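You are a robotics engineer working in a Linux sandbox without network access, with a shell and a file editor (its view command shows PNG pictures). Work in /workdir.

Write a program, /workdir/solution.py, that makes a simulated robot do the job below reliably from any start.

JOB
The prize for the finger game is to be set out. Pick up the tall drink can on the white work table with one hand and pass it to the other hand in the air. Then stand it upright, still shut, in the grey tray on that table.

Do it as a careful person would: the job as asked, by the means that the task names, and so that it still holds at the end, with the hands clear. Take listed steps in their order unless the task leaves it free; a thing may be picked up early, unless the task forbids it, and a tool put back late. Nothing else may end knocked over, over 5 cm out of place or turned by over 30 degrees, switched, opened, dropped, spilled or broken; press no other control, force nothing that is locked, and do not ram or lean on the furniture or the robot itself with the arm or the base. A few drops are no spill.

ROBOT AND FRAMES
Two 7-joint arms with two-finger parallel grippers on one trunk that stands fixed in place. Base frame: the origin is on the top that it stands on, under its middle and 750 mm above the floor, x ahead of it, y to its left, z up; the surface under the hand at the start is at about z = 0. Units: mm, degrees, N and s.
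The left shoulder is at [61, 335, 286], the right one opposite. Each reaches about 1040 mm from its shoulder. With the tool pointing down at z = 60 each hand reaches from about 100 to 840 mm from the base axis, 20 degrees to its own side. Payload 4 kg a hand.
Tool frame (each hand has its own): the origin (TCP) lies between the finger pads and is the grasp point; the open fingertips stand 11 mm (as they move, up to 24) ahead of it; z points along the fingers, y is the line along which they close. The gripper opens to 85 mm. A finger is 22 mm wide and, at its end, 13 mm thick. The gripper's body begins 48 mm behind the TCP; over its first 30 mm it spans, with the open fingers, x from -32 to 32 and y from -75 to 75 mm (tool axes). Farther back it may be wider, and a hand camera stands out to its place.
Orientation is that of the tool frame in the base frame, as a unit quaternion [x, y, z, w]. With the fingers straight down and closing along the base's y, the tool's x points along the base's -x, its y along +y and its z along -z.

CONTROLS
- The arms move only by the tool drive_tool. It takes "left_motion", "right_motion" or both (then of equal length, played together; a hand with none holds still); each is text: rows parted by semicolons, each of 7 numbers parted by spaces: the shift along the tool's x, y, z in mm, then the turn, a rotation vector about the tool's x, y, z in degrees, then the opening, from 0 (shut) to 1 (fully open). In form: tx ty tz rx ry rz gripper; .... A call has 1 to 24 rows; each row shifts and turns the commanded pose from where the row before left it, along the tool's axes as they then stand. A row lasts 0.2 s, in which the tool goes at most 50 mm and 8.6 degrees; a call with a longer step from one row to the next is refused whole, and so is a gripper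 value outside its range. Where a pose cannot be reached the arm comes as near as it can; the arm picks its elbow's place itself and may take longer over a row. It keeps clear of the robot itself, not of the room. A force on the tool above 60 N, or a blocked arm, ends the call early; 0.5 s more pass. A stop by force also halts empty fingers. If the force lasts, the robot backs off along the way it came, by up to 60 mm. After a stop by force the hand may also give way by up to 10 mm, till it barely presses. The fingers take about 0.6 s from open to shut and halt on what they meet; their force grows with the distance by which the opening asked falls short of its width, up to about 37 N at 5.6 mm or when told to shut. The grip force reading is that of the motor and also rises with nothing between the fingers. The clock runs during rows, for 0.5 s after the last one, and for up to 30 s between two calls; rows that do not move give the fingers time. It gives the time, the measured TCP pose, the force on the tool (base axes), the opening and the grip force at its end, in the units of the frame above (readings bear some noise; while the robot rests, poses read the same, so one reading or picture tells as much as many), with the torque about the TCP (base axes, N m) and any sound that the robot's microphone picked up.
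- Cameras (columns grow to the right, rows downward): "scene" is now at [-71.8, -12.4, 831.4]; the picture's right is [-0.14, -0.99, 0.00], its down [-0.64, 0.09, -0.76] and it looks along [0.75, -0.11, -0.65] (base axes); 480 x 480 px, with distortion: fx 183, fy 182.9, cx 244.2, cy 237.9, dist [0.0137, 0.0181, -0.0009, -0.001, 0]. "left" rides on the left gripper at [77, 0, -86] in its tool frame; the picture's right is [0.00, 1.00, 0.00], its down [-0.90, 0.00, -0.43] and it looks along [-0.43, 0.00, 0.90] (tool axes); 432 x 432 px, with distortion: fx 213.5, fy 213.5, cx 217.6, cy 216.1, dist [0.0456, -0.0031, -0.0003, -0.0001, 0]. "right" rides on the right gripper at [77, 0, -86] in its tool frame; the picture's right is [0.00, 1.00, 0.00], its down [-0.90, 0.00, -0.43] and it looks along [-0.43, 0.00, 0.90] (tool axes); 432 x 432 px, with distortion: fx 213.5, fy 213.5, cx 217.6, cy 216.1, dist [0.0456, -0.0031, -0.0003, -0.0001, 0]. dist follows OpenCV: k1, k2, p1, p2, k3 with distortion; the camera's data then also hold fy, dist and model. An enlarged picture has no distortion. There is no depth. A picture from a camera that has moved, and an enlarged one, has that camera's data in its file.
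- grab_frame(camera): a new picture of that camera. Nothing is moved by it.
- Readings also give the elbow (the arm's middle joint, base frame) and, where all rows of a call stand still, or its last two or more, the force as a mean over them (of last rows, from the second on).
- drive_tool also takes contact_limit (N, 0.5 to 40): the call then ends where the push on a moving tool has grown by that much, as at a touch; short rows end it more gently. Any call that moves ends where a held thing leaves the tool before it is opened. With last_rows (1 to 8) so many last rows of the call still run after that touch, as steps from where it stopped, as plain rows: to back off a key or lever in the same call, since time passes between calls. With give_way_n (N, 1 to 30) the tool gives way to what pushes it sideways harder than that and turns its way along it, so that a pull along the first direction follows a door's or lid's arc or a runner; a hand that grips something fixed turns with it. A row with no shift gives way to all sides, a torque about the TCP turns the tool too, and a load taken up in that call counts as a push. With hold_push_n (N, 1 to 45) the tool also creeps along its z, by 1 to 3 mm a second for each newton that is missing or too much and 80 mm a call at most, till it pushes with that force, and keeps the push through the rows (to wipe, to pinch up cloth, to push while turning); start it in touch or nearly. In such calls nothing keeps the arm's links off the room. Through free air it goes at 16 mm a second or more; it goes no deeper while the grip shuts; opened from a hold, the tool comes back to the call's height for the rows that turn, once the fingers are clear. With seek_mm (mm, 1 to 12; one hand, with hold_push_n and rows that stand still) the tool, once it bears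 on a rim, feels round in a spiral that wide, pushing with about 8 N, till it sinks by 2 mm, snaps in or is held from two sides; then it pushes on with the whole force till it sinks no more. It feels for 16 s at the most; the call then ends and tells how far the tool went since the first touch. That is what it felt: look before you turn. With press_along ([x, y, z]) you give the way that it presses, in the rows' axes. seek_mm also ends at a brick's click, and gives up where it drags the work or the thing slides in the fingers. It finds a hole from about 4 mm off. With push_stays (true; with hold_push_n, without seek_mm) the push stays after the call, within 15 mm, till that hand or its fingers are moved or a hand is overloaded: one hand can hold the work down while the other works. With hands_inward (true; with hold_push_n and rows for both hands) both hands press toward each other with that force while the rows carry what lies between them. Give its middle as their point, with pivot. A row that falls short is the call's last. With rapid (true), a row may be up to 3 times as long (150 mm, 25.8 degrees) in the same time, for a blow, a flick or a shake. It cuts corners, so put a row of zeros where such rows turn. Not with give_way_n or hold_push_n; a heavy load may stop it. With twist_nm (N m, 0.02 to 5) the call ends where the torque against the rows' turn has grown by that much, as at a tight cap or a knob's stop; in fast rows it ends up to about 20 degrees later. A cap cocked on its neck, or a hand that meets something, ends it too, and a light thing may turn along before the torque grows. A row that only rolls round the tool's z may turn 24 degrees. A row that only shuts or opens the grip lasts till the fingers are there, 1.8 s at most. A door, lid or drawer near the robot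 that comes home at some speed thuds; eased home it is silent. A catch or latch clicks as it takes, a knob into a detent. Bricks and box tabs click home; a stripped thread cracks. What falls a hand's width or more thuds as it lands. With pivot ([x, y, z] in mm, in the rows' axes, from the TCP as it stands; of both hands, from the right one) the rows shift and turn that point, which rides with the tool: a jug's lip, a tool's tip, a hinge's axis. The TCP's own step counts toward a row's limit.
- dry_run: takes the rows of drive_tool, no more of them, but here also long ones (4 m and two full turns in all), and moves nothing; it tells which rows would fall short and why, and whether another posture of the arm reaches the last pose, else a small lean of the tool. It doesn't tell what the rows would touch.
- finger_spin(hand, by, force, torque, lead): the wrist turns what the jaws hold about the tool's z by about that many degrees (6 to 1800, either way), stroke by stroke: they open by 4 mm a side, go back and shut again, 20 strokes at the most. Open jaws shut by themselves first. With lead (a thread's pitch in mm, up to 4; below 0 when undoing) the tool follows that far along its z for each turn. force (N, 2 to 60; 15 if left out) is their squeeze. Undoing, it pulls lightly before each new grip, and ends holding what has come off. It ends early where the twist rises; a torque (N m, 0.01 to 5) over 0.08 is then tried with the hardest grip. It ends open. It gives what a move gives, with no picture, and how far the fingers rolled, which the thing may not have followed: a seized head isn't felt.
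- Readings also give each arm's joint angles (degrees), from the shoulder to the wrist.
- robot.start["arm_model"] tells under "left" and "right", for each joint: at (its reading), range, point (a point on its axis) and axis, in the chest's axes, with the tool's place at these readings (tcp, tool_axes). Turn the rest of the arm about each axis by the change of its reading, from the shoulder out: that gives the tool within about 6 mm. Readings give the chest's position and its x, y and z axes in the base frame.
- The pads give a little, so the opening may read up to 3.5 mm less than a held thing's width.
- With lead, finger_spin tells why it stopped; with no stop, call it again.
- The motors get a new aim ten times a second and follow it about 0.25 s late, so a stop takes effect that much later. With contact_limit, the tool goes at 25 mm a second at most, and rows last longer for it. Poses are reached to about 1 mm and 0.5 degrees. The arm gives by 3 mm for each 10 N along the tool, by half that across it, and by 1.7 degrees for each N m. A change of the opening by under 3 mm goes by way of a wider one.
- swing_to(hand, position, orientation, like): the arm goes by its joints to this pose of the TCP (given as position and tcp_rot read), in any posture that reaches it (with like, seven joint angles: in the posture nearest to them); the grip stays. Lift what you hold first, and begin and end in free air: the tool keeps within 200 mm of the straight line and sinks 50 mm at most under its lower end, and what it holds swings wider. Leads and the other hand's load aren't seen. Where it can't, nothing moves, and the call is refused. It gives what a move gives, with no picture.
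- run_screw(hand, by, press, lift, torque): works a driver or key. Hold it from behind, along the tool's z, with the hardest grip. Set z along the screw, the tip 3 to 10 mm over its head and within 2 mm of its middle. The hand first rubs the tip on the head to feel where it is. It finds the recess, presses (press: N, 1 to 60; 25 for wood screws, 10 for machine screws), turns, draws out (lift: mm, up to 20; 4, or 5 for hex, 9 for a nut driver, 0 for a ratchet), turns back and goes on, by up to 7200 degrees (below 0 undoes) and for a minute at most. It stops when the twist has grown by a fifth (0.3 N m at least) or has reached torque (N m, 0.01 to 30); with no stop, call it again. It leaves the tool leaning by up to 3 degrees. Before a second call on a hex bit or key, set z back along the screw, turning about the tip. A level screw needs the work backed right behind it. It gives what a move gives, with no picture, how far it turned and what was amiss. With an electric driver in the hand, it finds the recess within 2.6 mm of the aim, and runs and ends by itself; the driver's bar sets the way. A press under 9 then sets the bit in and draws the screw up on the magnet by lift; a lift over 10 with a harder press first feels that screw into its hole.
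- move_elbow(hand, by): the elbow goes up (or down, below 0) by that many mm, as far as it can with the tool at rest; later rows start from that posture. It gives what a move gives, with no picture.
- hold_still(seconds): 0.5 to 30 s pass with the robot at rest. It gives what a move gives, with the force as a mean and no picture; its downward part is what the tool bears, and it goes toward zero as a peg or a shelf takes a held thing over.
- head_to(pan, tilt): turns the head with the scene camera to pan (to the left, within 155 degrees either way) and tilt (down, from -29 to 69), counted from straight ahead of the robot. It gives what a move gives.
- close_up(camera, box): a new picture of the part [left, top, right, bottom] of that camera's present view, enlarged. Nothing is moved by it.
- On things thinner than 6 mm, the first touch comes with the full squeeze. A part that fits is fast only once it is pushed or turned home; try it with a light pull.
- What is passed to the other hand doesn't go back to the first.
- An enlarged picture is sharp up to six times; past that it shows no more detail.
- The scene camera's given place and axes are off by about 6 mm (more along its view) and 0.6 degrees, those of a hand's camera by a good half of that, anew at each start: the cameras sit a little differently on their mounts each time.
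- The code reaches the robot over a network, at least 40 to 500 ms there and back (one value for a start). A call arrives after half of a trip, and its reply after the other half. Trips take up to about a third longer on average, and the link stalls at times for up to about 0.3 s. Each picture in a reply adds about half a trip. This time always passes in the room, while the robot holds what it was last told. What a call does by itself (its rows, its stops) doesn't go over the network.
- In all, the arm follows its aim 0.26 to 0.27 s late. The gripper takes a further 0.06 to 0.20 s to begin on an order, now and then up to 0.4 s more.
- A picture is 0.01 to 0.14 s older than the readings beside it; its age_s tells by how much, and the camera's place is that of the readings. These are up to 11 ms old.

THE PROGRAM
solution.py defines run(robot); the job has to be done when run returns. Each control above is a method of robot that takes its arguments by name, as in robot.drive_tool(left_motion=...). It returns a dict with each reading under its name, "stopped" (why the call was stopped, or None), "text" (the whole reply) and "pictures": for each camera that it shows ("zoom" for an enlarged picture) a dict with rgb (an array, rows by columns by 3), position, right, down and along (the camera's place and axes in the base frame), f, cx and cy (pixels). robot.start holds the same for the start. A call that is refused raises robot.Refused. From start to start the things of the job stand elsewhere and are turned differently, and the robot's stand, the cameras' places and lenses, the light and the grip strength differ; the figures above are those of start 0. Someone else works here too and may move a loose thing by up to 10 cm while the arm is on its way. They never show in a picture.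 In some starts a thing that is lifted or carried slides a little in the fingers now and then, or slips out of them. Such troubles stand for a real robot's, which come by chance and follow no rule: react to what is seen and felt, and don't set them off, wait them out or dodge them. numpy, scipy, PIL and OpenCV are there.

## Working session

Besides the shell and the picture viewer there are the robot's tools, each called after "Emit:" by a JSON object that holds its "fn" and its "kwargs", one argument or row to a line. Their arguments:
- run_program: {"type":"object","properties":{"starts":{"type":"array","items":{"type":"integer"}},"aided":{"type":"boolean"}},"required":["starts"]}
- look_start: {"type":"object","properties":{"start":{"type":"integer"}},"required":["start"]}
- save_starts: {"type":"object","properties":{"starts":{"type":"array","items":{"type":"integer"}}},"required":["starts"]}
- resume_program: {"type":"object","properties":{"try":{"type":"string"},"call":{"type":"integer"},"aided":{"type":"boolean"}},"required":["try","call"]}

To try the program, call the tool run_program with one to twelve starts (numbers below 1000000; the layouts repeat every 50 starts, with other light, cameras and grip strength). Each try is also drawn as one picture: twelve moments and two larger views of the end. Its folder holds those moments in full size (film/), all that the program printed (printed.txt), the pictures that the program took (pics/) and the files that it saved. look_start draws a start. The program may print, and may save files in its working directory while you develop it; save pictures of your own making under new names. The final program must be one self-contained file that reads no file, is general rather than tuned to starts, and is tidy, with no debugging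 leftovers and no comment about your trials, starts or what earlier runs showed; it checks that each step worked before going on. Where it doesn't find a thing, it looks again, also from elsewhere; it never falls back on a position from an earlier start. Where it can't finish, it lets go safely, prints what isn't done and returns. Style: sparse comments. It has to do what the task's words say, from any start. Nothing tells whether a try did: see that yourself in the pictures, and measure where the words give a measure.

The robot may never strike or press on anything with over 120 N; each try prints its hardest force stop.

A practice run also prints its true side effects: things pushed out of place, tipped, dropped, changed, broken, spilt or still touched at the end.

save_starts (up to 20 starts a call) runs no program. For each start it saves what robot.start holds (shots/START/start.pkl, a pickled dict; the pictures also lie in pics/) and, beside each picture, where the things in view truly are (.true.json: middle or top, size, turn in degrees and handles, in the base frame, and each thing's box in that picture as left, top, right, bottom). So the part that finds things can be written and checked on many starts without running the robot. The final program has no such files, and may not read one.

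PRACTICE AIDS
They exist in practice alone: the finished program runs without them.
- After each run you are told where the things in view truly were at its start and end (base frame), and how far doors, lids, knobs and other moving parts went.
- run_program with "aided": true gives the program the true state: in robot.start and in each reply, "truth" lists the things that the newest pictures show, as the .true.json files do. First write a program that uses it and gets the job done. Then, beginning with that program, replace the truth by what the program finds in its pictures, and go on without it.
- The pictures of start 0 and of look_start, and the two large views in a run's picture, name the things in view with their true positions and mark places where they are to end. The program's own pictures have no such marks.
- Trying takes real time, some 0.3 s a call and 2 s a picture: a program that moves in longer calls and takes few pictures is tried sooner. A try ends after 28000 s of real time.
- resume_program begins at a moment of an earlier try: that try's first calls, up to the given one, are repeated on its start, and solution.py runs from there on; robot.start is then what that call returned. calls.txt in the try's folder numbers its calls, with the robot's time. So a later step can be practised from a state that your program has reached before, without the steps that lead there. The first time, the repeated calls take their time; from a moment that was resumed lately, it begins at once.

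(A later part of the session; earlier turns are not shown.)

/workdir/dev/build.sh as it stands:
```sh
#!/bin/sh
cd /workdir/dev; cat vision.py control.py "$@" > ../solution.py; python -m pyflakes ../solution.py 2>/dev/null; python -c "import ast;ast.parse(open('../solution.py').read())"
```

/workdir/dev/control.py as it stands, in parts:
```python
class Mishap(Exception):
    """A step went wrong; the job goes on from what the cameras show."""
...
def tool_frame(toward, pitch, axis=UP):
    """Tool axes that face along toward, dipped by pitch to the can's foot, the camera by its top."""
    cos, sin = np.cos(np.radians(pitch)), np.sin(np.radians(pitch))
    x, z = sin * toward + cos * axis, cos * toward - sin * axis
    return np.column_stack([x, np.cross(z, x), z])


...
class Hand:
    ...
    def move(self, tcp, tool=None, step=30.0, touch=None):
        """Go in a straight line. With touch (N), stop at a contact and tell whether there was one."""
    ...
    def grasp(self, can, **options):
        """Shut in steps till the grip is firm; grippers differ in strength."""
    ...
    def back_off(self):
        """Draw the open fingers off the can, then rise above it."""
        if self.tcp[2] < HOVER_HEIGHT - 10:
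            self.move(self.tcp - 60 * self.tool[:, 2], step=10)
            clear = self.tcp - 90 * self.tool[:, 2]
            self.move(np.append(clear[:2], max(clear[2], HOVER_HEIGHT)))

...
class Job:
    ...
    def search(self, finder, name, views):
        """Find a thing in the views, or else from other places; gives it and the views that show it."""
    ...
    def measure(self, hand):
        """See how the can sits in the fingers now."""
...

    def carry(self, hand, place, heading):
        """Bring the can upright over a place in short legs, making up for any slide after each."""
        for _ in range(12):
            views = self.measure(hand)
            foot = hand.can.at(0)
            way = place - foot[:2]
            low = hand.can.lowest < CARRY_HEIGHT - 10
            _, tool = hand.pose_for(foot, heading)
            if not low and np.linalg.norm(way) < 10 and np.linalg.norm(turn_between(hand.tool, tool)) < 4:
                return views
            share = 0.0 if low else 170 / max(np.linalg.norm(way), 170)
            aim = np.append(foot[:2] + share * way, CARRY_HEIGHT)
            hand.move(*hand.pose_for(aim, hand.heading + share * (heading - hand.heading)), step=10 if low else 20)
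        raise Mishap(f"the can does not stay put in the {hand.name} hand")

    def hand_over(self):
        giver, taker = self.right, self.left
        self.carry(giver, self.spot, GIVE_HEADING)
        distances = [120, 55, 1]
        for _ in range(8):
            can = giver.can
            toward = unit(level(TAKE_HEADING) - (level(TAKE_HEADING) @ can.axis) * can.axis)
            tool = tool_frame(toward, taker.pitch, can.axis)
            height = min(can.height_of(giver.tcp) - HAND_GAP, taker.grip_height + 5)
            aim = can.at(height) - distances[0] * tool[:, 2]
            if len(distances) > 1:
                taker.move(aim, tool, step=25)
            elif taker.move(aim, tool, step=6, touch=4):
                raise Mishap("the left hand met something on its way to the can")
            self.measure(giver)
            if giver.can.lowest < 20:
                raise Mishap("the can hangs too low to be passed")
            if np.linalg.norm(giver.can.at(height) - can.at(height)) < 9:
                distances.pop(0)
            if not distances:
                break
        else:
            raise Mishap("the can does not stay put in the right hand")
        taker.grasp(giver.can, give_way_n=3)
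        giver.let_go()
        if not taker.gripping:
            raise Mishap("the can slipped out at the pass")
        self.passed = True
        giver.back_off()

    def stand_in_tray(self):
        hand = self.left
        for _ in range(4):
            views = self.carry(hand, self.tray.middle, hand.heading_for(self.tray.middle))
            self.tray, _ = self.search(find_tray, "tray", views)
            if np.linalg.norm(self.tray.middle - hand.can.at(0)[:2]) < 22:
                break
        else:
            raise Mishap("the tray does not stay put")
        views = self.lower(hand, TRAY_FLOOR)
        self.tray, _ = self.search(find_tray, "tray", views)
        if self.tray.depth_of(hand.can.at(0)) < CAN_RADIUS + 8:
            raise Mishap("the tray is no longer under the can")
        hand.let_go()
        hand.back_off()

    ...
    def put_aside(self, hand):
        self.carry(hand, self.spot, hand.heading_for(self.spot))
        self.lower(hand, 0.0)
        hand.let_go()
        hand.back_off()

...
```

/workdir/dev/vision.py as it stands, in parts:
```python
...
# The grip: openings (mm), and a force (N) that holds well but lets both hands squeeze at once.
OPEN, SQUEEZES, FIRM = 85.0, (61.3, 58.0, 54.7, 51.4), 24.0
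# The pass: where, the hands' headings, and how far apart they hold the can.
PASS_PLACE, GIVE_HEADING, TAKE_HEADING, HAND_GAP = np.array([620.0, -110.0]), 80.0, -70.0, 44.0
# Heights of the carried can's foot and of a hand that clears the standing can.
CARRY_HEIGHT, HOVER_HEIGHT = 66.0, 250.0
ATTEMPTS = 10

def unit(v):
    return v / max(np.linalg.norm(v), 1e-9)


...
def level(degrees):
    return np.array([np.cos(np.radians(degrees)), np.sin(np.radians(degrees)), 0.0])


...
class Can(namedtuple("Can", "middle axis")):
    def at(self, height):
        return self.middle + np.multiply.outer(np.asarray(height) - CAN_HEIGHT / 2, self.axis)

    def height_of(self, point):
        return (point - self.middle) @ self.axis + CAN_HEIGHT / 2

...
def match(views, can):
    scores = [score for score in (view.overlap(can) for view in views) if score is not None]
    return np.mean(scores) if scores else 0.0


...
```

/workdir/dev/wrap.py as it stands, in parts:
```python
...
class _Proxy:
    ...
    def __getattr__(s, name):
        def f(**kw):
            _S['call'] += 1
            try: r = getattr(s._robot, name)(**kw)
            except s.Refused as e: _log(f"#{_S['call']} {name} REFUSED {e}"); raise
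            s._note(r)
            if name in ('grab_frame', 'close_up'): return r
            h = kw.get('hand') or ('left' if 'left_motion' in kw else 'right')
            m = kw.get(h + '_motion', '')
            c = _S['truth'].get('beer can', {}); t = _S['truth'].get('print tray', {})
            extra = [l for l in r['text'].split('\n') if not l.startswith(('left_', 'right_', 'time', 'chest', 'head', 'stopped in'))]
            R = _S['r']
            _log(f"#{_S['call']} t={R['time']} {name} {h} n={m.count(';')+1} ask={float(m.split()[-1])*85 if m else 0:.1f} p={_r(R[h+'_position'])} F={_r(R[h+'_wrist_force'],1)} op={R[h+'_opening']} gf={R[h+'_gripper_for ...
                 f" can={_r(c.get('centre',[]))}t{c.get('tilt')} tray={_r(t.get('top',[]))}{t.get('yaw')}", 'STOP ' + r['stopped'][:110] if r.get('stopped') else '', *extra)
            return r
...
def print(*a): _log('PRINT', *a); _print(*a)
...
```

View /workdir/runs/008_start2/film.png

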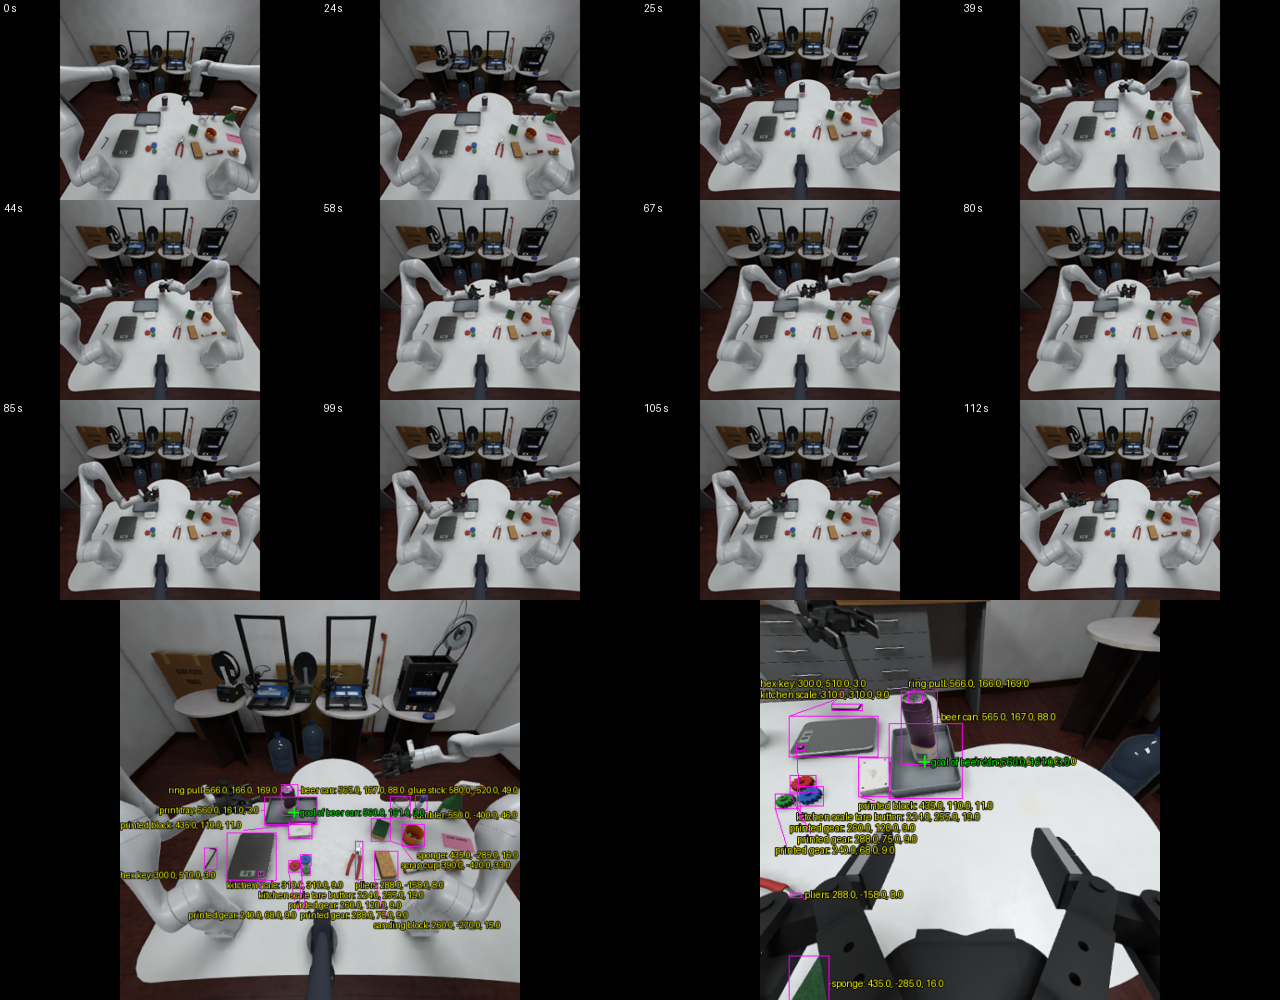

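```bash
cd /workdir/dev; python - <<'E'
s=open('wrap.py').read()
s=s.replace("'head', 'stopped in'))]","'head', 'stopped in')) and 'joints allow' not in l]")
open('wrap.py','w').write(s)
E
cat > sum.py <<'E'
import re,sys,numpy as np
for d in sys.argv[1:]:
    L=open(d+'/log.txt').read().split('\n'); out=[]; errs={}; gf=[]; lastt=None; lasth=None
    for i,l in enumerate(L):
        m=re.match(r'\s+(v\d+) (\w+) (.*)',l)
        if m:
            k=m.group(2)
            if 'NONE' in l: out.append(f'{m.group(1)} {k} NONE')
            e=re.search(r'err=\[(.*?)\]',l)
            if e:
                e=np.linalg.norm([float(v) for v in e.group(1).split(',')]); errs.setdefault(k,[]).append(e)
                if e>(9 if k!='tray' else 15): out.append(l.strip())
            t=re.search(r' t([\d.]+) .*tt=(\d+)',l)
            if t and abs(float(t.group(1))-float(t.group(2)))>4: out.append('TILT '+l.strip())
            h=re.search(r' t([\d.]+) .*h=(-?\d+)',l)
            if h:
                hh=int(h.group(2))
                if (lasth is not None and abs(hh-lasth)>7 and not 36<lasth-hh<52) or float(h.group(1))>4: out.append(f'{m.group(1)} slide h{lasth}->{hh} t{h.group(1)}')
                lasth=hh
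        if l.startswith('PRINT') and 'stands in the tray.' not in l: out.append(l[:170]); lasth=None
        if 'REFUSED' in l or 'heard' in l: out.append(l[:8]+l[-120:])
        if 'STOP' in l and 'changed by as much' not in l: out.append(l[:30]+l[l.index('STOP'):])
        t=re.search(r'tray=\[(\d+),(-?\d+)',l)
        if t:
            t=np.array(t.groups(),float)
            if lastt is not None and np.abs(t-lastt).max()>3: out.append(f'{l[:14]} TRAY {lastt}->{t}')
            lastt=t
        g=re.search(r'gf=([\d.]+)',l)
        if g: gf.append(float(g.group(1)))
    print(d.split('/')[-1],f'gf{max(gf):.0f}',*[f'{k}{max(v):.0f}' for k,v in errs.items()],'|',' | '.join(out))
E
python sum.py ../runs/008_*; grep "   v" ../runs/008_start1/log.txt ../runs/008_start18/log.txt | cut -d: -f2
```

```text
008_start1 gf27 can7 tray10 follow5 held9 | v07 slide h0->135 t1.7 | v14 held [583,28,154] t0.5 err=[-4,8,-2] tt=1 h=90 m=0.66 1.2s | v16 held [584,28,85] t0.8 err=[-5,7,-3] tt=1 h=91 m=0.65 1.1s
008_start18 gf38 can4 tray7 follow3 held4 | v07 slide h0->136 t0.1
008_start2 gf26 can4 tray8 follow6 held6 | v07 slide h0->131 t0.3
   v01 can [653,-208,85] t0.0 err=[-4,5,1] tt=0 m=0.70 0.6s
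   v02 tray [584,36] 8 err=[-4,9] -2.0
   v03 follow [653,-211,85] t0.0 err=[-4,2,1] tt=0 sh=0.29 m=0.81 d=2
   v04 follow [655,-210,85] t0.0 err=[-2,3,1] tt=0 sh=0.76 m=0.91 d=2
   v05 follow [654,-211,85] t0.0 err=[-3,2,1] tt=0 sh=0.44 m=0.83 d=1
   v06 follow [654,-212,85] t0.0 err=[-3,1,1] tt=0 sh=0.29 m=0.63 d=1
   v07 held [655,-212,82] t1.7 err=[-1,-1,-2] tt=1 h=135 m=0.44 1.0s
   v08 held [653,-212,149] t1.3 err=[-1,-1,-2] tt=1 h=136 m=0.47 1.0s
   v09 held [623,-146,148] t0.8 err=[-1,1,-3] tt=1 h=136 m=0.56 0.9s
   v10 held [623,-145,148] t0.6 err=[-1,2,-3] tt=1 h=137 m=0.57 0.9s
   v11 held [623,-145,149] t1.0 err=[-1,2,-2] tt=1 h=136 m=0.55 1.2s
   v12 held [623,-141,149] t1.0 err=[-1,6,-2] tt=1 h=135 m=0.44 1.2s
   v13 held [621,-140,147] t0.1 err=[-3,7,-3] tt=1 h=91 m=0.67 1.2s
   v14 held [583,28,154] t0.5 err=[-4,8,-2] tt=1 h=90 m=0.66 1.2s
   v15 tray [578,29] 10 err=[-10,2] 0.0
   v16 held [584,28,85] t0.8 err=[-5,7,-3] tt=1 h=91 m=0.65 1.1s
   v17 tray [578,26] 11 err=[-10,-1] 1.0
   v18 can [586,26,85] t0.0 err=[-3,6,-3] tt=0 m=0.76 0.8s
   v19 tray [582,34] 9 err=[-6,7] -1.0
   v01 can [891,-164,85] t0.0 err=[-2,2,1] tt=0 m=0.83 0.6s
   v02 tray [589,87] 96 err=[1,2] -1.0
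   v03 follow [892,-165,85] t0.0 err=[-1,1,1] tt=0 sh=0.29 m=0.74 d=1
   v04 follow [892,-166,85] t0.0 err=[-1,0,1] tt=0 sh=0.69 m=0.83 d=1
   v05 follow [892,-165,85] t0.0 err=[-1,1,1] tt=0 sh=0.44 m=0.75 d=1
   v06 follow [895,-164,85] t0.0 err=[2,2,1] tt=0 sh=0.31 m=0.58 d=3
   v07 held [896,-165,81] t0.1 err=[3,0,-3] tt=0 h=136 m=0.50 0.9s
   v08 held [895,-164,150] t0.4 err=[2,1,-2] tt=0 h=136 m=0.52 0.9s
   v09 held [726,-150,148] t1.7 err=[1,1,-1] tt=2 h=137 m=0.60 1.1s
   v10 held [618,-144,150] t0.5 err=[-1,1,1] tt=0 h=136 m=0.66 1.0s
   v11 held [619,-145,148] t0.2 err=[-0,0,-1] tt=0 h=138 m=0.65 1.0s
   v12 held [618,-146,148] t0.5 err=[-1,0,-1] tt=0 h=138 m=0.63 0.8s
   v13 held [619,-145,148] t0.6 err=[0,1,-1] tt=0 h=138 m=0.54 1.3s
   v14 held [617,-144,146] t1.6 err=[-1,2,-2] tt=0 h=91 m=0.70 1.3s
   v15 held [597,26,150] t0.8 err=[-1,1,-3] tt=1 h=92 m=0.71 1.3s
   v16 held [590,87,149] t1.0 err=[-1,1,-2] tt=2 h=92 m=0.71 1.2s
   v17 tray [586,82] 98 err=[-2,-3] 1.0
   v18 held [591,87,87] t1.0 err=[-1,1,-2] tt=1 h=91 m=0.72 1.1s
   v19 tray [583,80] 98 err=[-5,-5] 1.0
   v20 can [593,82,85] t0.0 err=[-0,-3,-3] tt=0 m=0.81 0.5s
   v21 tray [587,86] 97 err=[-1,1] 0.0
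```

```bash
cd /workdir; grep "^#" runs/008_start18/log.txt | cut -c1-175 | sed -n 9,40p
```

```text
#16 t=33.8 drive_tool right n=10 ask=85.0 p=[891,-165,132] F=[-0.1,0.1,1.4] op=85.3 gf=0.0 q=[1,60,-9,78,29,-23,-13] can=[893,-166,84]t0 tray=[588,85,3]97.0  right joints allo
#18 t=35.8 drive_tool right n=4 ask=61.3 p=[891,-166,133] F=[0.6,-2.2,1.9] op=64.9 gf=13.0 q=[1,60,-9,78,29,-23,-13] can=[893,-165,84]t0 tray=[588,85,3]97.0  right joints allo
#19 t=37.4 drive_tool right n=4 ask=58.0 p=[891,-166,133] F=[0.5,-0.3,4.2] op=64.6 gf=22.7 q=[1,60,-9,78,29,-23,-13] can=[893,-165,84]t0 tray=[588,85,3]97.0  right joints allo
#20 t=38.8 drive_tool right n=4 ask=54.7 p=[891,-166,133] F=[0.3,-1.3,2.9] op=64.1 gf=38.0 q=[1,60,-9,78,29,-23,-13] can=[893,-165,84]t0 tray=[588,85,3]97.0  right joints allo
#24 t=42.1 drive_tool right n=7 ask=54.7 p=[891,-166,202] F=[-0.3,0,-4.7] op=64.1 gf=37.9 q=[-2,54,-14,77,33,-16,-15] can=[894,-165,153]t0 tray=[588,85,3]97.0  right joints al
#28 t=46.6 drive_tool right n=9 ask=54.7 p=[723,-154,201] F=[0.5,0.2,-4.2] op=63.0 gf=35.0 q=[-28,54,-36,91,109,-32,-50] can=[726,-151,149]t2 tray=[588,85,3]97.0  right joints
#32 t=49.9 drive_tool right n=6 ask=54.7 p=[618,-148,202] F=[0.2,0.2,-4.6] op=63.0 gf=34.8 q=[-28,52,-31,90,128,-54,-55] can=[618,-146,149]t0 tray=[588,85,3]97.0  right joints
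#36 t=54.6 drive_tool left n=13 ask=85.0 p=[578,-34,183] F=[-0.7,-0.4,0.5] op=85.3 gf=0.1 q=[0,53,-16,111,66,-58,-11] can=[619,-146,149]t0 tray=[588,85,3]97.0  left joints all
#40 t=57.1 drive_tool left n=3 ask=85.0 p=[601,-94,165] F=[-0.4,-0.2,-1.2] op=85.3 gf=0.0 q=[6,57,-18,103,62,-54,-11] can=[619,-146,149]t0 tray=[588,85,3]97.0  left joints all
#44 t=61.0 drive_tool left n=10 ask=85.0 p=[618,-145,155] F=[0.6,0,-0.2] op=85.3 gf=0.1 q=[11,61,-18,96,58,-52,-12] can=[619,-145,149]t0 tray=[588,85,3]97.0  left joints allow
#48 t=64.5 drive_tool left n=4 ask=61.3 p=[618,-145,155] F=[1.5,-0.2,-0.3] op=63.7 gf=10.2 q=[11,61,-18,96,58,-52,-12] can=[618,-146,149]t0 tray=[588,85,3]97.0  left joints al
#49 t=66.1 drive_tool left n=4 ask=58.0 p=[618,-145,155] F=[-0.2,0.4,0.4] op=63.7 gf=21.9 q=[11,61,-18,96,58,-52,-12] can=[618,-146,149]t0 tray=[588,85,3]97.0  left joints all
#50 t=67.5 drive_tool left n=4 ask=54.7 p=[618,-144,155] F=[0.4,0,0.2] op=62.7 gf=35.5 q=[11,61,-18,96,59,-52,-12] can=[618,-146,149]t0 tray=[588,85,3]97.0  left joints allow 
#51 t=70.1 drive_tool right n=4 ask=85.0 p=[618,-148,202] F=[-0.2,0.1,0.7] op=84.8 gf=0.0 q=[-28,52,-31,90,128,-54,-56] can=[618,-146,148]t0 tray=[588,85,3]97.0  right joints 
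#52 t=71.8 drive_tool right n=6 ask=85.0 p=[610,-204,229] F=[0.6,0.2,0.1] op=84.8 gf=0.1 q=[-33,49,-29,88,130,-62,-57] can=[618,-146,148]t0 tray=[588,85,3]97.0  right joints a
#53 t=73.1 drive_tool right n=3 ask=85.0 p=[595,-283,271] F=[0.4,0.5,-0.2] op=84.8 gf=0.0 q=[-40,46,-27,83,134,-74,-60] can=[618,-146,148]t0 tray=[588,85,3]97.0  right joints 
#57 t=77.1 drive_tool left n=9 ask=54.7 p=[597,27,158] F=[0.4,0.4,-5.2] op=63.2 gf=35.9 q=[-3,56,-13,119,52,-68,2] can=[598,26,153]t1 tray=[588,85,3]97.0  left joints allow a 
#61 t=80.2 drive_tool left n=4 ask=54.7 p=[590,88,157] F=[0.2,0.1,-5.2] op=63.2 gf=35.9 q=[-9,57,-11,124,54,-73,6] can=[591,87,151]t2 tray=[588,85,3]97.0  left joints allow a 
#65 t=87.5 drive_tool left n=24 ask=54.7 p=[591,88,94] F=[0.9,-0.5,-1.6] op=63.2 gf=36.0 q=[-8,67,-10,121,54,-77,11] can=[592,86,89]t1 tray=[588,85,3]97.0 STOP stopped in row 
#69 t=91.6 drive_tool left n=4 ask=85.0 p=[590,88,94] F=[0.2,0.1,-0.3] op=85.3 gf=0.1 q=[-8,67,-10,121,54,-77,11] can=[593,85,88]t0 tray=[588,85,3]97.0  left joints allow a tu
#70 t=93.6 drive_tool left n=7 ask=85.0 p=[554,134,104] F=[0.5,-0.5,-0.6] op=85.3 gf=0.1 q=[-14,66,-7,127,61,-81,14] can=[593,85,88]t0 tray=[588,85,3]97.0  left joints allow a
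#71 t=95.3 drive_tool left n=6 ask=85.0 p=[500,205,252] F=[-0.8,-0.2,-0.2] op=85.3 gf=0.1 q=[-26,38,-2,138,79,-78,-4] can=[593,85,88]t0 tray=[588,85,3]97.0  left joints allow 
#72 t=96.9 hold_still right n=1 ask=0.0 p=[595,-283,271] F=[0,-0.1,0.4] op=84.8 gf=0.1 q=[-40,46,-27,83,134,-74,-60] can=[593,85,88]t0 tray=[588,85,3]97.0 
```

```bash
cd /workdir/dev; python - <<'E'
s=open('vision.py').read()
s=s.replace("(61.3, 58.0, 54.7, 51.4), 24.0","(61.3, 58.0, 54.7, 51.4), 21.0")
s=s.replace("""# Heights of the carried can's foot and of a hand that clears the standing can.
CARRY_HEIGHT, HOVER_HEIGHT = 66.0, 250.0
""","""# Heights of the can's foot at the pass and over the tray's rim, and of a hand that clears the standing can.
PASS_HEIGHT, CROSSING_HEIGHT, HOVER_HEIGHT = 63.0, 77.0, 250.0
""")
open('vision.py','w').write(s)
s=open('control.py').read()
s=s.replace("def carry(self, hand, place, heading):","def carry(self, hand, place, height, heading):")
s=s.replace("CARRY_HEIGHT","height")
s=s.replace("self.carry(giver, self.spot, GIVE_HEADING)","self.carry(giver, self.spot, PASS_HEIGHT, GIVE_HEADING)")
s=s.replace("self.carry(hand, self.tray.middle, hand","self.carry(hand, self.tray.middle, CROSSING_HEIGHT, hand")
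s=s.replace("self.carry(hand, self.spot, hand","self.carry(hand, self.spot, PASS_HEIGHT, hand")
a=s.index("    def hand_over(self):"); b=s.index("        taker.grasp(giver.can")
s=s[:a]+'''    def hand_over(self):
        giver, taker = self.right, self.left
        for _ in range(4):
            self.carry(giver, self.spot, PASS_HEIGHT, GIVE_HEADING)
            if self.reach_under(taker, giver):
                break
            taker.back_off()
        else:
            raise Mishap("the can does not stay put in the right hand")
'''+s[b:]
s=s.replace("    def stand_in_tray(self):",'''    def reach_under(self, taker, giver):
        """Put the open fingers round the can below the other hand; False if it slid meanwhile."""
        for distance, step, touch in ((120, 25, None), (55, 20, None), (1, 6, 4)):
            can = giver.can
            toward = unit(level(TAKE_HEADING) - (level(TAKE_HEADING) @ can.axis) * can.axis)
            tool = tool_frame(toward, taker.pitch, can.axis)
            height = min(can.height_of(giver.tcp) - HAND_GAP, taker.grip_height + 5)
            if taker.move(can.at(height) - distance * tool[:, 2], tool, step, touch):
                return False
            self.measure(giver)
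            if giver.can.lowest < PASS_HEIGHT - 18 or np.linalg.norm(giver.can.at(height) - can.at(height)) > 10:
                return False
        return True

    def stand_in_tray(self):''')
open('control.py','w').write(s)
s=open('sum.py').read()
s=s.replace("lasth is not None and abs(hh-lasth)>7","lasth and abs(hh-lasth)>7").replace("h=re.search(r' t([\\d.]+) .*h=(-?\\d+)',l)","h=re.search(r' t([\\d.]+) .* h=(-?\\d+)',l)")
open('sum.py','w').write(s)
E
./build.sh wrap.py
```

```text
(no output)
```

Emit:
{"fn": "run_program", "kwargs": {
  "starts": [52,106,108,109,68,104,105,64,74,73],
  "aided": true
}}

```text
start 52: the program ran to its end; ended at 100 s after 74 calls; force stops 0; side effects: none; picture: runs/009_start52/film.png
truly, at the start (base frame, mm): beer can middle [733.0, -11.0, 84.0], turned 149.0 degrees; print tray top [560.0, 161.0, 3.0], turned -90.0 degrees; sponge middle [435.0, -285.0, 16.0]; printed block middle [435.0, 110.0, 11.0], turned -86.0 degrees; pliers middle [288.0, -157.0, 8.0], turned -20.0 degrees; kitchen scale middle [310.0, 310.0, 9.0], turned -90.0 degrees; sanding block middle [260.0, -270.0, 15.0], turned 5.0 degrees; printed gear middle [260.0, 120.0, 9.0], turned -90.0 degrees; printed gear middle [288.0, 75.0, 9.0], turned -73.0 degrees; kitchen scale tare button middle [224.0, 255.0, 19.0], slid to -0.0 (shut 0.0, open 2.0); scrap cup middle [390.0, -420.0, 33.0], turned -90.0 degrees; tumbler middle [550.0, -400.0, 46.0], turned -90.0 degrees; printed gear middle [240.0, 68.0, 9.0], turned -56.0 degrees; ring pull middle [733.0, -12.0, 165.0], turned 149.0 degrees; support scrap middle [407.0, -420.0, 10.0], turned -10.0 degrees; support scrap middle [382.0, -434.0, 10.0], turned -50.0 degrees
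truly, at the end (base frame, mm): beer can middle [564.0, 166.0, 88.0], turned -153.0 degrees; print tray top [560.0, 161.0, 3.0], turned -90.0 degrees; ring pull middle [565.0, 165.0, 169.0], turned -153.0 degrees; tumbler middle [550.0, -400.0, 46.0], turned -90.0 degrees; kitchen scale middle [310.0, 310.0, 9.0], turned -90.0 degrees; sponge middle [435.0, -285.0, 16.0]; printed block middle [435.0, 110.0, 11.0], turned -86.0 degrees; kitchen scale tare button middle [224.0, 255.0, 19.0], slid to -0.0 (shut 0.0, open 2.0); glue stick middle [580.0, -520.0, 49.0], turned -90.0 degrees; scrap cup middle [390.0, -420.0, 33.0], turned -90.0 degrees; printed gear middle [260.0, 120.0, 9.0], turned -90.0 degrees; hex key middle [300.0, 510.0, 3.0], turned -10.0 degrees; printed gear middle [288.0, 75.0, 9.0], turned -73.0 degrees; printed gear middle [240.0, 68.0, 9.0], turned -56.0 degrees; sanding block middle [260.0, -270.0, 15.0], turned 5.0 degrees; pliers middle [288.0, -157.0, 8.0], turned -20.0 degrees
truly, parts that move: kitchen scale tare button slides from 0 (shut) to 2 (open) mm: -0 at the start, -0 to -0 on the way, -0 at the end; bed cleaner bottle trigger turns from 0 (shut) to 20 (open) degrees: -0 at the start, -0 to -0 on the way, -0 at the end
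The can was passed from the right hand to the left and stands in the tray.

start 106: the program ran to its end; ended at 117 s after 91 calls; force stops 0; side effects: none; picture: runs/009_start106/film.png
truly, at the start (base frame, mm): beer can middle [642.0, -195.0, 84.0], turned -149.0 degrees; print tray top [569.0, 80.0, 3.0], turned 76.0 degrees; ring pull middle [642.0, -196.0, 165.0], turned -149.0 degrees; tumbler middle [500.0, -350.0, 46.0], turned -90.0 degrees; printed block middle [385.0, 160.0, 11.0], turned -86.0 degrees; sponge middle [385.0, -235.0, 16.0]; glue stick middle [530.0, -470.0, 49.0], turned -90.0 degrees; printed gear middle [238.0, 125.0, 9.0], turned -73.0 degrees; scrap cup middle [340.0, -370.0, 33.0], turned -90.0 degrees; support scrap middle [357.0, -370.0, 10.0], turned -10.0 degrees; printed gear middle [210.0, 170.0, 9.0], turned -90.0 degrees; printed gear middle [190.0, 118.0, 9.0], turned -56.0 degrees; kitchen scale middle [260.0, 360.0, 9.0], turned -90.0 degrees; bed cleaner bottle middle [490.0, -610.0, 112.0], turned 70.0 degrees; bed cleaner bottle trigger middle [480.0, -639.0, 180.0], turned to -0.0 degrees (shut 0.0, open 20.0); pliers middle [238.0, -107.0, 8.0], turned -20.0 degrees
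truly, at the end (base frame, mm): beer can middle [576.0, 80.0, 88.0], turned -100.0 degrees; print tray top [569.0, 80.0, 3.0], turned 76.0 degrees; ring pull middle [576.0, 80.0, 169.0], turned -100.0 degrees; printed block middle [385.0, 160.0, 11.0], turned -86.0 degrees; printed gear middle [238.0, 125.0, 9.0], turned -73.0 degrees; tumbler middle [500.0, -350.0, 46.0], turned -90.0 degrees; kitchen scale middle [260.0, 360.0, 9.0], turned -90.0 degrees; printed gear middle [210.0, 170.0, 9.0], turned -90.0 degrees; sponge middle [385.0, -235.0, 16.0]; scrap cup middle [340.0, -370.0, 33.0], turned -90.0 degrees; support scrap middle [357.0, -370.0, 10.0], turned -10.0 degrees; printed gear middle [190.0, 118.0, 9.0], turned -56.0 degrees; glue stick middle [530.0, -470.0, 49.0], turned -90.0 degrees; support scrap middle [332.0, -384.0, 10.0], turned -50.0 degrees; kitchen scale tare button middle [174.0, 305.0, 19.0], slid to -0.0 (shut 0.0, open 2.0); bed cleaner bottle trigger middle [480.0, -639.0, 180.0], turned to -0.0 degrees (shut 0.0, open 20.0)
truly, parts that move: bed cleaner bottle trigger turns from 0 (shut) to 20 (open) degrees: -0 at the start, -0 to -0 on the way, -0 at the end; kitchen scale tare button slides from 0 (shut) to 2 (open) mm: -0 at the start, -0 to -0 on the way, -0 at the end
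Not done: the can was not stood in the tray, as the tray is nowhere to be seen.

start 108: the program ran to its end; ended at 117 s after 79 calls; force stops 0; side effects: none; picture: runs/009_start108/film.png
truly, at the start (base frame, mm): beer can middle [863.0, -114.0, 84.0], turned 22.0 degrees; print tray top [510.0, 161.0, 3.0], turned -90.0 degrees; sponge middle [385.0, -285.0, 16.0]; tumbler middle [500.0, -400.0, 46.0], turned -90.0 degrees; printed block middle [385.0, 110.0, 11.0], turned -86.0 degrees; scrap cup middle [340.0, -420.0, 33.0], turned -90.0 degrees; pliers middle [238.0, -157.0, 8.0], turned -20.0 degrees; printed gear middle [238.0, 75.0, 9.0], turned -73.0 degrees; printed gear middle [210.0, 120.0, 9.0], turned -90.0 degrees; sanding block middle [210.0, -270.0, 15.0], turned 5.0 degrees; kitchen scale middle [260.0, 310.0, 9.0], turned -90.0 degrees; glue stick middle [530.0, -520.0, 49.0], turned -90.0 degrees; printed gear middle [190.0, 68.0, 9.0], turned -56.0 degrees; kitchen scale tare button middle [174.0, 255.0, 19.0], slid to -0.0 (shut 0.0, open 2.0)
truly, at the end (base frame, mm): beer can middle [511.0, 164.0, 88.0], turned 99.0 degrees; print tray top [510.0, 161.0, 3.0], turned -90.0 degrees; ring pull middle [510.0, 164.0, 169.0], turned 99.0 degrees; tumbler middle [500.0, -400.0, 46.0], turned -90.0 degrees; kitchen scale middle [260.0, 310.0, 9.0], turned -90.0 degrees; printed block middle [385.0, 110.0, 11.0], turned -86.0 degrees; sponge middle [385.0, -285.0, 16.0]; kitchen scale tare button middle [174.0, 255.0, 19.0], slid to -0.0 (shut 0.0, open 2.0); glue stick middle [530.0, -520.0, 49.0], turned -90.0 degrees; printed gear middle [210.0, 120.0, 9.0], turned -90.0 degrees; hex key middle [250.0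, 510.0, 3.0], turned -10.0 degrees; printed gear middle [238.0, 75.0, 9.0], turned -73.0 degrees; scrap cup middle [340.0, -420.0, 33.0], turned -90.0 degrees; printed gear middle [190.0, 68.0, 9.0], turned -56.0 degrees
truly, parts that move: kitchen scale tare button slides from 0 (shut) to 2 (open) mm: -0 at the start, -0 to -0 on the way, -0 at the end; bed cleaner bottle trigger turns from 0 (shut) to 20 (open) degrees: -0 at the start, -0 to -0 on the way, -0 at the end
The can was passed from the right hand to the left and stands in the tray.

start 109: the program ran to its end; ended at 124 s after 75 calls; force stops 0; side effects: none; picture: runs/009_start109/film.png
truly, at the start (base frame, mm): beer can middle [681.0, -41.0, 84.0], turned -152.0 degrees; print tray top [510.0, 161.0, 3.0], turned -90.0 degrees; ring pull middle [681.0, -42.0, 165.0], turned -152.0 degrees; sponge middle [385.0, -285.0, 16.0]; tumbler middle [500.0, -400.0, 46.0], turned -90.0 degrees; printed block middle [385.0, 110.0, 11.0], turned -86.0 degrees; scrap cup middle [340.0, -420.0, 33.0], turned -90.0 degrees; kitchen scale middle [260.0, 310.0, 9.0], turned -90.0 degrees; support scrap middle [357.0, -420.0, 10.0], turned -10.0 degrees; support scrap middle [332.0, -406.0, 10.0], turned -90.0 degrees; printed gear middle [238.0, 75.0, 9.0], turned -73.0 degrees; printed gear middle [210.0, 120.0, 9.0], turned -90.0 degrees; glue stick middle [530.0, -520.0, 49.0], turned -90.0 degrees; support scrap middle [332.0, -434.0, 10.0], turned -50.0 degrees; kitchen scale tare button middle [174.0, 255.0, 19.0], slid to -0.0 (shut 0.0, open 2.0); pliers middle [238.0, -158.0, 8.0], turned -20.0 degrees
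truly, at the end (base frame, mm): beer can middle [511.0, 167.0, 88.0], turned -105.0 degrees; print tray top [510.0, 161.0, 3.0], turned -90.0 degrees; ring pull middle [512.0, 166.0, 169.0], turned -105.0 degrees; tumbler middle [500.0, -400.0, 46.0], turned -90.0 degrees; kitchen scale middle [260.0, 310.0, 9.0], turned -90.0 degrees; printed block middle [385.0, 110.0, 11.0], turned -86.0 degrees; sponge middle [385.0, -285.0, 16.0]; kitchen scale tare button middle [174.0, 255.0, 19.0], slid to -0.0 (shut 0.0, open 2.0); glue stick middle [530.0, -520.0, 49.0], turned -90.0 degrees; hex key middle [250.0, 510.0, 3.0], turned -10.0 degrees; printed gear middle [210.0, 120.0, 9.0], turned -90.0 degrees; printed gear middle [238.0, 75.0, 9.0], turned -73.0 degrees; scrap cup middle [340.0, -420.0, 33.0], turned -90.0 degrees; printed gear middle [190.0, 68.0, 9.0], turned -56.0 degrees; bed cleaner bottle middle [490.0, -660.0, 112.0], turned 70.0 degrees
truly, parts that move: kitchen scale tare button slides from 0 (shut) to 2 (open) mm: -0 at the start, -0 to -0 on the way, -0 at the end; bed cleaner bottle trigger turns from 0 (shut) to 20 (open) degrees: -0 at the start, -0 to -0 on the way, -0 at the end
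The can was passed from the right hand to the left and stands in the tray.

start 68: the program ran to its end; ended at 112 s after 78 calls; force stops 0; side effects: none; picture: runs/009_start68/film.png
truly, at the start (base frame, mm): beer can middle [893.0, -166.0, 84.0], turned -10.0 degrees; print tray top [588.0, 85.0, 3.0], turned 97.0 degrees; sponge middle [435.0, -285.0, 16.0]; sanding block middle [260.0, -270.0, 15.0], turned 5.0 degrees; pliers middle [288.0, -158.0, 8.0], turned -20.0 degrees; printed block middle [435.0, 110.0, 11.0], turned -86.0 degrees; scrap cup middle [390.0, -420.0, 33.0], turned -90.0 degrees; support scrap middle [407.0, -420.0, 10.0], turned -10.0 degrees; tumbler middle [550.0, -400.0, 46.0], turned -90.0 degrees; support scrap middle [382.0, -434.0, 10.0], turned -50.0 degrees; printed gear middle [288.0, 75.0, 9.0], turned -73.0 degrees; printed gear middle [260.0, 120.0, 9.0], turned -90.0 degrees; kitchen scale middle [310.0, 310.0, 9.0], turned -90.0 degrees; marker pen middle [245.0, -410.0, 9.0], turned -78.0 degrees; kitchen scale tare button middle [224.0, 255.0, 19.0], slid to -0.0 (shut 0.0, open 2.0); printed gear middle [240.0, 68.0, 9.0], turned -56.0 degrees
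truly, at the end (base frame, mm): beer can middle [592.0, 93.0, 88.0], turned 68.0 degrees; print tray top [588.0, 85.0, 3.0], turned 97.0 degrees; ring pull middle [591.0, 93.0, 169.0], turned 68.0 degrees; printed block middle [435.0, 110.0, 11.0], turned -86.0 degrees; tumbler middle [550.0, -400.0, 46.0], turned -90.0 degrees; sponge middle [435.0, -285.0, 16.0]; kitchen scale middle [310.0, 310.0, 9.0], turned -90.0 degrees; glue stick middle [580.0, -520.0, 49.0], turned -90.0 degrees; printed gear middle [288.0, 75.0, 9.0], turned -73.0 degrees; scrap cup middle [390.0, -420.0, 33.0], turned -90.0 degrees; printed gear middle [260.0, 120.0, 9.0], turned -90.0 degrees; kitchen scale tare button middle [224.0, 255.0, 19.0], slid to -0.0 (shut 0.0, open 2.0); printed gear middle [240.0, 68.0, 9.0], turned -56.0 degrees; sanding block middle [260.0, -270.0, 15.0], turned 5.0 degrees; bed cleaner bottle middle [540.0, -660.0, 112.0], turned 70.0 degrees; hex key middle [300.0, 510.0, 3.0], turned -10.0 degrees
truly, parts that move: kitchen scale tare button slides from 0 (shut) to 2 (open) mm: -0 at the start, -0 to -0 on the way, -0 at the end; bed cleaner bottle trigger turns from 0 (shut) to 20 (open) degrees: -0 at the start, -0 to -0 on the way, -0 at the end
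The can was passed from the right hand to the left and stands in the tray.

start 104: the program ran to its end; ended at 122 s after 80 calls; force stops 0; side effects: none; picture: runs/009_start104/film.png
truly, at the start (base frame, mm): beer can middle [688.0, -12.0, 84.0], turned 2.0 degrees; print tray top [510.0, 111.0, 3.0], turned -90.0 degrees; sponge middle [385.0, -335.0, 16.0]; tumbler middle [500.0, -450.0, 46.0], turned -90.0 degrees; printed block middle [385.0, 60.0, 11.0], turned -86.0 degrees; kitchen scale middle [260.0, 260.0, 9.0], turned -90.0 degrees; scrap cup middle [340.0, -470.0, 33.0], turned -90.0 degrees; support scrap middle [357.0, -470.0, 10.0], turned -10.0 degrees; pliers middle [238.0, -207.0, 8.0], turned -20.0 degrees; sanding block middle [210.0, -320.0, 15.0], turned 5.0 degrees; support scrap middle [332.0, -484.0, 10.0], turned -50.0 degrees; printed gear middle [238.0, 25.0, 9.0], turned -73.0 degrees; printed gear middle [210.0, 70.0, 9.0], turned -90.0 degrees; glue stick middle [530.0, -570.0, 49.0], turned -90.0 degrees; printed gear middle [190.0, 18.0, 9.0], turned -56.0 degrees
truly, at the end (base frame, mm): beer can middle [516.0, 114.0, 88.0], turned 41.0 degrees; print tray top [510.0, 111.0, 3.0], turned -90.0 degrees; ring pull middle [516.0, 115.0, 169.0], turned 41.0 degrees; kitchen scale middle [260.0, 260.0, 9.0], turned -90.0 degrees; printed block middle [385.0, 60.0, 11.0], turned -86.0 degrees; tumbler middle [500.0, -450.0, 46.0], turned -90.0 degrees; sponge middle [385.0, -335.0, 16.0]; kitchen scale tare button middle [174.0, 205.0, 19.0], slid to -0.0 (shut 0.0, open 2.0); hex key middle [250.0, 460.0, 3.0], turned -10.0 degrees; printed gear middle [210.0, 70.0, 9.0], turned -90.0 degrees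; printed gear middle [238.0, 25.0, 9.0], turned -73.0 degrees; glue stick middle [530.0, -570.0, 49.0], turned -90.0 degrees; printed gear middle [190.0, 18.0, 9.0], turned -56.0 degrees; scrap cup middle [340.0, -470.0, 33.0], turned -90.0 degrees
truly, parts that move: kitchen scale tare button slides from 0 (shut) to 2 (open) mm: -0 at the start, -0 to -0 on the way, -0 at the end
The can was passed from the right hand to the left and stands in the tray.

start 105: the program ran to its end; ended at 108 s after 78 calls; force stops 0; side effects: none; picture: runs/009_start105/film.png
truly, at the start (base frame, mm): beer can middle [704.0, -120.0, 84.0], turned -159.0 degrees; print tray top [510.0, 111.0, 3.0], turned -90.0 degrees; ring pull middle [704.0, -121.0, 165.0], turned -159.0 degrees; sponge middle [385.0, -335.0, 16.0]; printed block middle [385.0, 60.0, 11.0], turned -86.0 degrees; tumbler middle [500.0, -450.0, 46.0], turned -90.0 degrees; kitchen scale middle [260.0, 260.0, 9.0], turned -90.0 degrees; printed gear middle [238.0, 25.0, 9.0], turned -73.0 degrees; printed gear middle [210.0, 70.0, 9.0], turned -90.0 degrees; pliers middle [238.0, -208.0, 8.0], turned -20.0 degrees; scrap cup middle [340.0, -470.0, 33.0], turned -90.0 degrees; sanding block middle [210.0, -320.0, 15.0], turned 5.0 degrees; printed gear middle [190.0, 18.0, 9.0], turned -56.0 degrees; glue stick middle [530.0, -570.0, 49.0], turned -90.0 degrees; hex key middle [250.0, 460.0, 3.0], turned -10.0 degrees
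truly, at the end (base frame, mm): beer can middle [510.0, 108.0, 88.0], turned -110.0 degrees; print tray top [510.0, 111.0, 3.0], turned -90.0 degrees; ring pull middle [511.0, 107.0, 169.0], turned -110.0 degrees; kitchen scale middle [260.0, 260.0, 9.0], turned -90.0 degrees; printed block middle [385.0, 60.0, 11.0], turned -86.0 degrees; tumbler middle [500.0, -450.0, 46.0], turned -90.0 degrees; sponge middle [385.0, -335.0, 16.0]; kitchen scale tare button middle [174.0, 205.0, 19.0], slid to -0.0 (shut 0.0, open 2.0); printed gear middle [210.0, 70.0, 9.0], turned -90.0 degrees; hex key middle [250.0, 460.0, 3.0], turned -10.0 degrees; printed gear middle [238.0, 25.0, 9.0], turned -73.0 degrees; glue stick middle [530.0, -570.0, 49.0], turned -90.0 degrees; printed gear middle [190.0, 18.0, 9.0], turned -56.0 degrees; scrap cup middle [340.0, -470.0, 33.0], turned -90.0 degrees; pliers middle [238.0, -208.0, 8.0], turned -20.0 degrees
truly, parts that move: kitchen scale tare button slides from 0 (shut) to 2 (open) mm: -0 at the start, -0 to -0 on the way, -0 at the end
The can was passed from the right hand to the left and stands in the tray.

start 64: the program ran to its end; ended at 124 s after 74 calls; force stops 0; side effects: none; picture: runs/009_start64/film.png
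truly, at the start (base frame, mm): beer can middle [805.0, -183.0, 84.0], turned 67.0 degrees; print tray top [532.0, 0.0, 3.0], turned 92.0 degrees; printed block middle [385.0, 110.0, 11.0], turned -86.0 degrees; printed gear middle [238.0, 75.0, 9.0], turned -73.0 degrees; sponge middle [385.0, -285.0, 16.0]; tumbler middle [500.0, -400.0, 46.0], turned -90.0 degrees; printed gear middle [210.0, 120.0, 9.0], turned -90.0 degrees; printed gear middle [190.0, 68.0, 9.0], turned -56.0 degrees; ring pull middle [804.0, -183.0, 165.0], turned 67.0 degrees; scrap cup middle [340.0, -420.0, 33.0], turned -90.0 degrees; support scrap middle [357.0, -420.0, 10.0], turned -10.0 degrees; kitchen scale middle [260.0, 310.0, 9.0], turned -90.0 degrees; support scrap middle [332.0, -406.0, 10.0], turned -90.0 degrees; glue stick middle [530.0, -520.0, 49.0], turned -90.0 degrees; support scrap middle [332.0, -434.0, 10.0], turned -50.0 degrees; pliers middle [238.0, -158.0, 8.0], turned -20.0 degrees
truly, at the end (base frame, mm): beer can middle [534.0, 1.0, 88.0], turned 126.0 degrees; print tray top [532.0, 0.0, 3.0], turned 92.0 degrees; ring pull middle [533.0, 0.0, 169.0], turned 126.0 degrees; printed block middle [385.0, 110.0, 11.0], turned -86.0 degrees; tumbler middle [500.0, -400.0, 46.0], turned -90.0 degrees; printed gear middle [238.0, 75.0, 9.0], turned -73.0 degrees; printed gear middle [210.0, 120.0, 9.0], turned -90.0 degrees; kitchen scale middle [260.0, 310.0, 9.0], turned -90.0 degrees; glue stick middle [530.0, -520.0, 49.0], turned -90.0 degrees; printed gear middle [190.0, 68.0, 9.0], turned -56.0 degrees; sponge middle [385.0, -285.0, 16.0]
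truly, parts that move: bed cleaner bottle trigger turns from 0 (shut) to 20 (open) degrees: -0 at the start, -0 to -0 on the way, -0 at the end; kitchen scale tare button slides from 0 (shut) to 2 (open) mm: -0 at the start, -0 to -0 on the way, -0 at the end
The can was passed from the right hand to the left and stands in the tray.

start 74: the program ran to its end; ended at 154 s after 126 calls; force stops 0; side effects: none; picture: runs/009_start74/film.png
truly, at the start (base frame, mm): beer can middle [601.0, -274.0, 84.0], turned 145.0 degrees; print tray top [510.0, 161.0, 3.0], turned -90.0 degrees; ring pull middle [601.0, -275.0, 165.0], turned 145.0 degrees; printed block middle [385.0, 110.0, 11.0], turned -86.0 degrees; printed gear middle [238.0, 75.0, 9.0], turned -73.0 degrees; sponge middle [385.0, -285.0, 16.0]; printed gear middle [210.0, 120.0, 9.0], turned -90.0 degrees; tumbler middle [500.0, -400.0, 46.0], turned -90.0 degrees; printed gear middle [190.0, 68.0, 9.0], turned -56.0 degrees; kitchen scale middle [260.0, 310.0, 9.0], turned -90.0 degrees; scrap cup middle [340.0, -420.0, 33.0], turned -90.0 degrees; kitchen scale tare button middle [174.0, 255.0, 19.0], slid to -0.0 (shut 0.0, open 2.0); support scrap middle [357.0, -420.0, 10.0], turned -10.0 degrees; support scrap middle [332.0, -406.0, 10.0], turned -90.0 degrees; glue stick middle [530.0, -520.0, 49.0], turned -90.0 degrees; support scrap middle [332.0, -434.0, 10.0], turned -50.0 degrees
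truly, at the end (base frame, mm): beer can middle [511.0, 164.0, 88.0], turned -159.0 degrees; print tray top [510.0, 161.0, 3.0], turned -90.0 degrees; ring pull middle [511.0, 164.0, 169.0], turned -159.0 degrees; kitchen scale middle [260.0, 310.0, 9.0], turned -90.0 degrees; printed block middle [385.0, 110.0, 11.0], turned -86.0 degrees; kitchen scale tare button middle [174.0, 255.0, 19.0], slid to -0.0 (shut 0.0, open 2.0); printed gear middle [210.0, 120.0, 9.0], turned -90.0 degrees; sponge middle [385.0, -285.0, 16.0]; hex key middle [250.0, 510.0, 3.0], turned -10.0 degrees; tumbler middle [500.0, -400.0, 46.0], turned -90.0 degrees; printed gear middle [238.0, 75.0, 9.0], turned -73.0 degrees; scrap cup middle [340.0, -420.0, 33.0], turned -90.0 degrees; support scrap middle [357.0, -420.0, 10.0], turned -10.0 degrees; printed gear middle [190.0, 68.0, 9.0], turned -56.0 degrees; support scrap middle [332.0, -434.0, 10.0], turned -50.0 degrees; glue stick middle [530.0, -520.0, 49.0], turned -90.0 degrees
truly, parts that move: kitchen scale tare button slides from 0 (shut) to 2 (open) mm: -0 at the start, -0 to -0 on the way, -0 at the end; bed cleaner bottle trigger turns from 0 (shut) to 20 (open) degrees: -0 at the start, -0 to -0 on the way, -0 at the end
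Not done: the can was not stood in the tray, as the tray is nowhere to be seen.

start 73: the program ran to its end; ended at 116 s after 80 calls; force stops 0; side effects: none; picture: runs/009_start73/film.png
truly, at the start (base frame, mm): beer can middle [727.0, 53.0, 84.0], turned 24.0 degrees; print tray top [510.0, 211.0, 3.0], turned -90.0 degrees; sponge middle [385.0, -235.0, 16.0]; tumbler middle [500.0, -350.0, 46.0], turned -90.0 degrees; printed block middle [385.0, 160.0, 11.0], turned -86.0 degrees; kitchen scale middle [260.0, 360.0, 9.0], turned -90.0 degrees; pliers middle [238.0, -108.0, 8.0], turned -20.0 degrees; scrap cup middle [340.0, -370.0, 33.0], turned -90.0 degrees; kitchen scale tare button middle [174.0, 305.0, 19.0], slid to -0.0 (shut 0.0, open 2.0); sanding block middle [210.0, -220.0, 15.0], turned 5.0 degrees; printed gear middle [210.0, 170.0, 9.0], turned -90.0 degrees; printed gear middle [238.0, 125.0, 9.0], turned -73.0 degrees; glue stick middle [530.0, -470.0, 49.0], turned -90.0 degrees; hex key middle [250.0, 560.0, 3.0], turned -10.0 degrees
truly, at the end (base frame, mm): beer can middle [524.0, 208.0, 88.0], turned 78.0 degrees; print tray top [510.0, 211.0, 3.0], turned -90.0 degrees; ring pull middle [523.0, 208.0, 169.0], turned 78.0 degrees; tumbler middle [500.0, -350.0, 46.0], turned -90.0 degrees; printed block middle [385.0, 160.0, 11.0], turned -86.0 degrees; kitchen scale middle [260.0, 360.0, 9.0], turned -90.0 degrees; glue stick middle [530.0, -470.0, 49.0], turned -90.0 degrees; sponge middle [385.0, -235.0, 16.0]; kitchen scale tare button middle [174.0, 305.0, 19.0], slid to -0.0 (shut 0.0, open 2.0); printed gear middle [210.0, 170.0, 9.0], turned -90.0 degrees; scrap cup middle [340.0,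 -370.0, 33.0], turned -90.0 degrees; printed gear middle [238.0, 125.0, 9.0], turned -73.0 degrees; hex key middle [250.0, 560.0, 3.0], turned -10.0 degrees; printed gear middle [190.0, 118.0, 9.0], turned -56.0 degrees; bed cleaner bottle middle [490.0, -610.0, 112.0], turned 70.0 degrees; bed cleaner bottle trigger middle [479.0, -639.0, 180.0], turned to -0.0 degrees (shut 0.0, open 20.0)
truly, parts that move: kitchen scale tare button slides from 0 (shut) to 2 (open) mm: -0 at the start, -0 to -0 on the way, -0 at the end; bed cleaner bottle trigger turns from 0 (shut) to 20 (open) degrees: -0 at the start, -0 to -0 on the way, -0 at the end
The can was passed from the right hand to the left and stands in the tray.
```

```bash
cd /workdir/dev; python sum.py ../runs/009_*
```

```text
009_start104 gf27 can5 tray9 follow4 held5 | v08 slide h128->152 t0.9 | v14 slide h157->90 t1.5
009_start105 gf21 can5 tray9 follow4 held5 | 
009_start106 gf36 can3 tray7 follow2 held4 | v17 tray NONE | v18 tray NONE | v19 tray NONE | v20 tray NONE | v21 tray NONE | PRINT Not done: the can was not stood in the tray, as the tray is nowhere to be seen.
009_start108 gf25 can5 tray10 follow4 held6 | 
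009_start109 gf29 can5 tray8 follow7 held2 | 
009_start52 gf23 can3 tray9 follow2 held4 | 
009_start64 gf30 can5 tray8 follow4 held6 | 
009_start68 gf33 can3 tray9 follow3 held4 | 
009_start73 gf22 can5 tray11 follow4 held7 | 
009_start74 gf21 can2 tray14 follow8 held10 | v09 held [616,-116,146] t3.0 err=[-0,-10,0] tt=0 h=132 m=0.49 1.2s | v11 held [616,-115,148] t3.5 err=[-0,-9,2] tt=0 h=131 m=0.48 1.4s | v15 slide h90->93 t4.2 | v17 tray NONE | v18 tray NONE | v19 tray NONE | v20 tray NONE | v23 tray NONE | v24 tray NONE | v25 tray NONE | v26 tray NONE | v27 tray NONE | PRINT Not done: the can was not stood in the tray, as the tray is nowhere to be seen.
```

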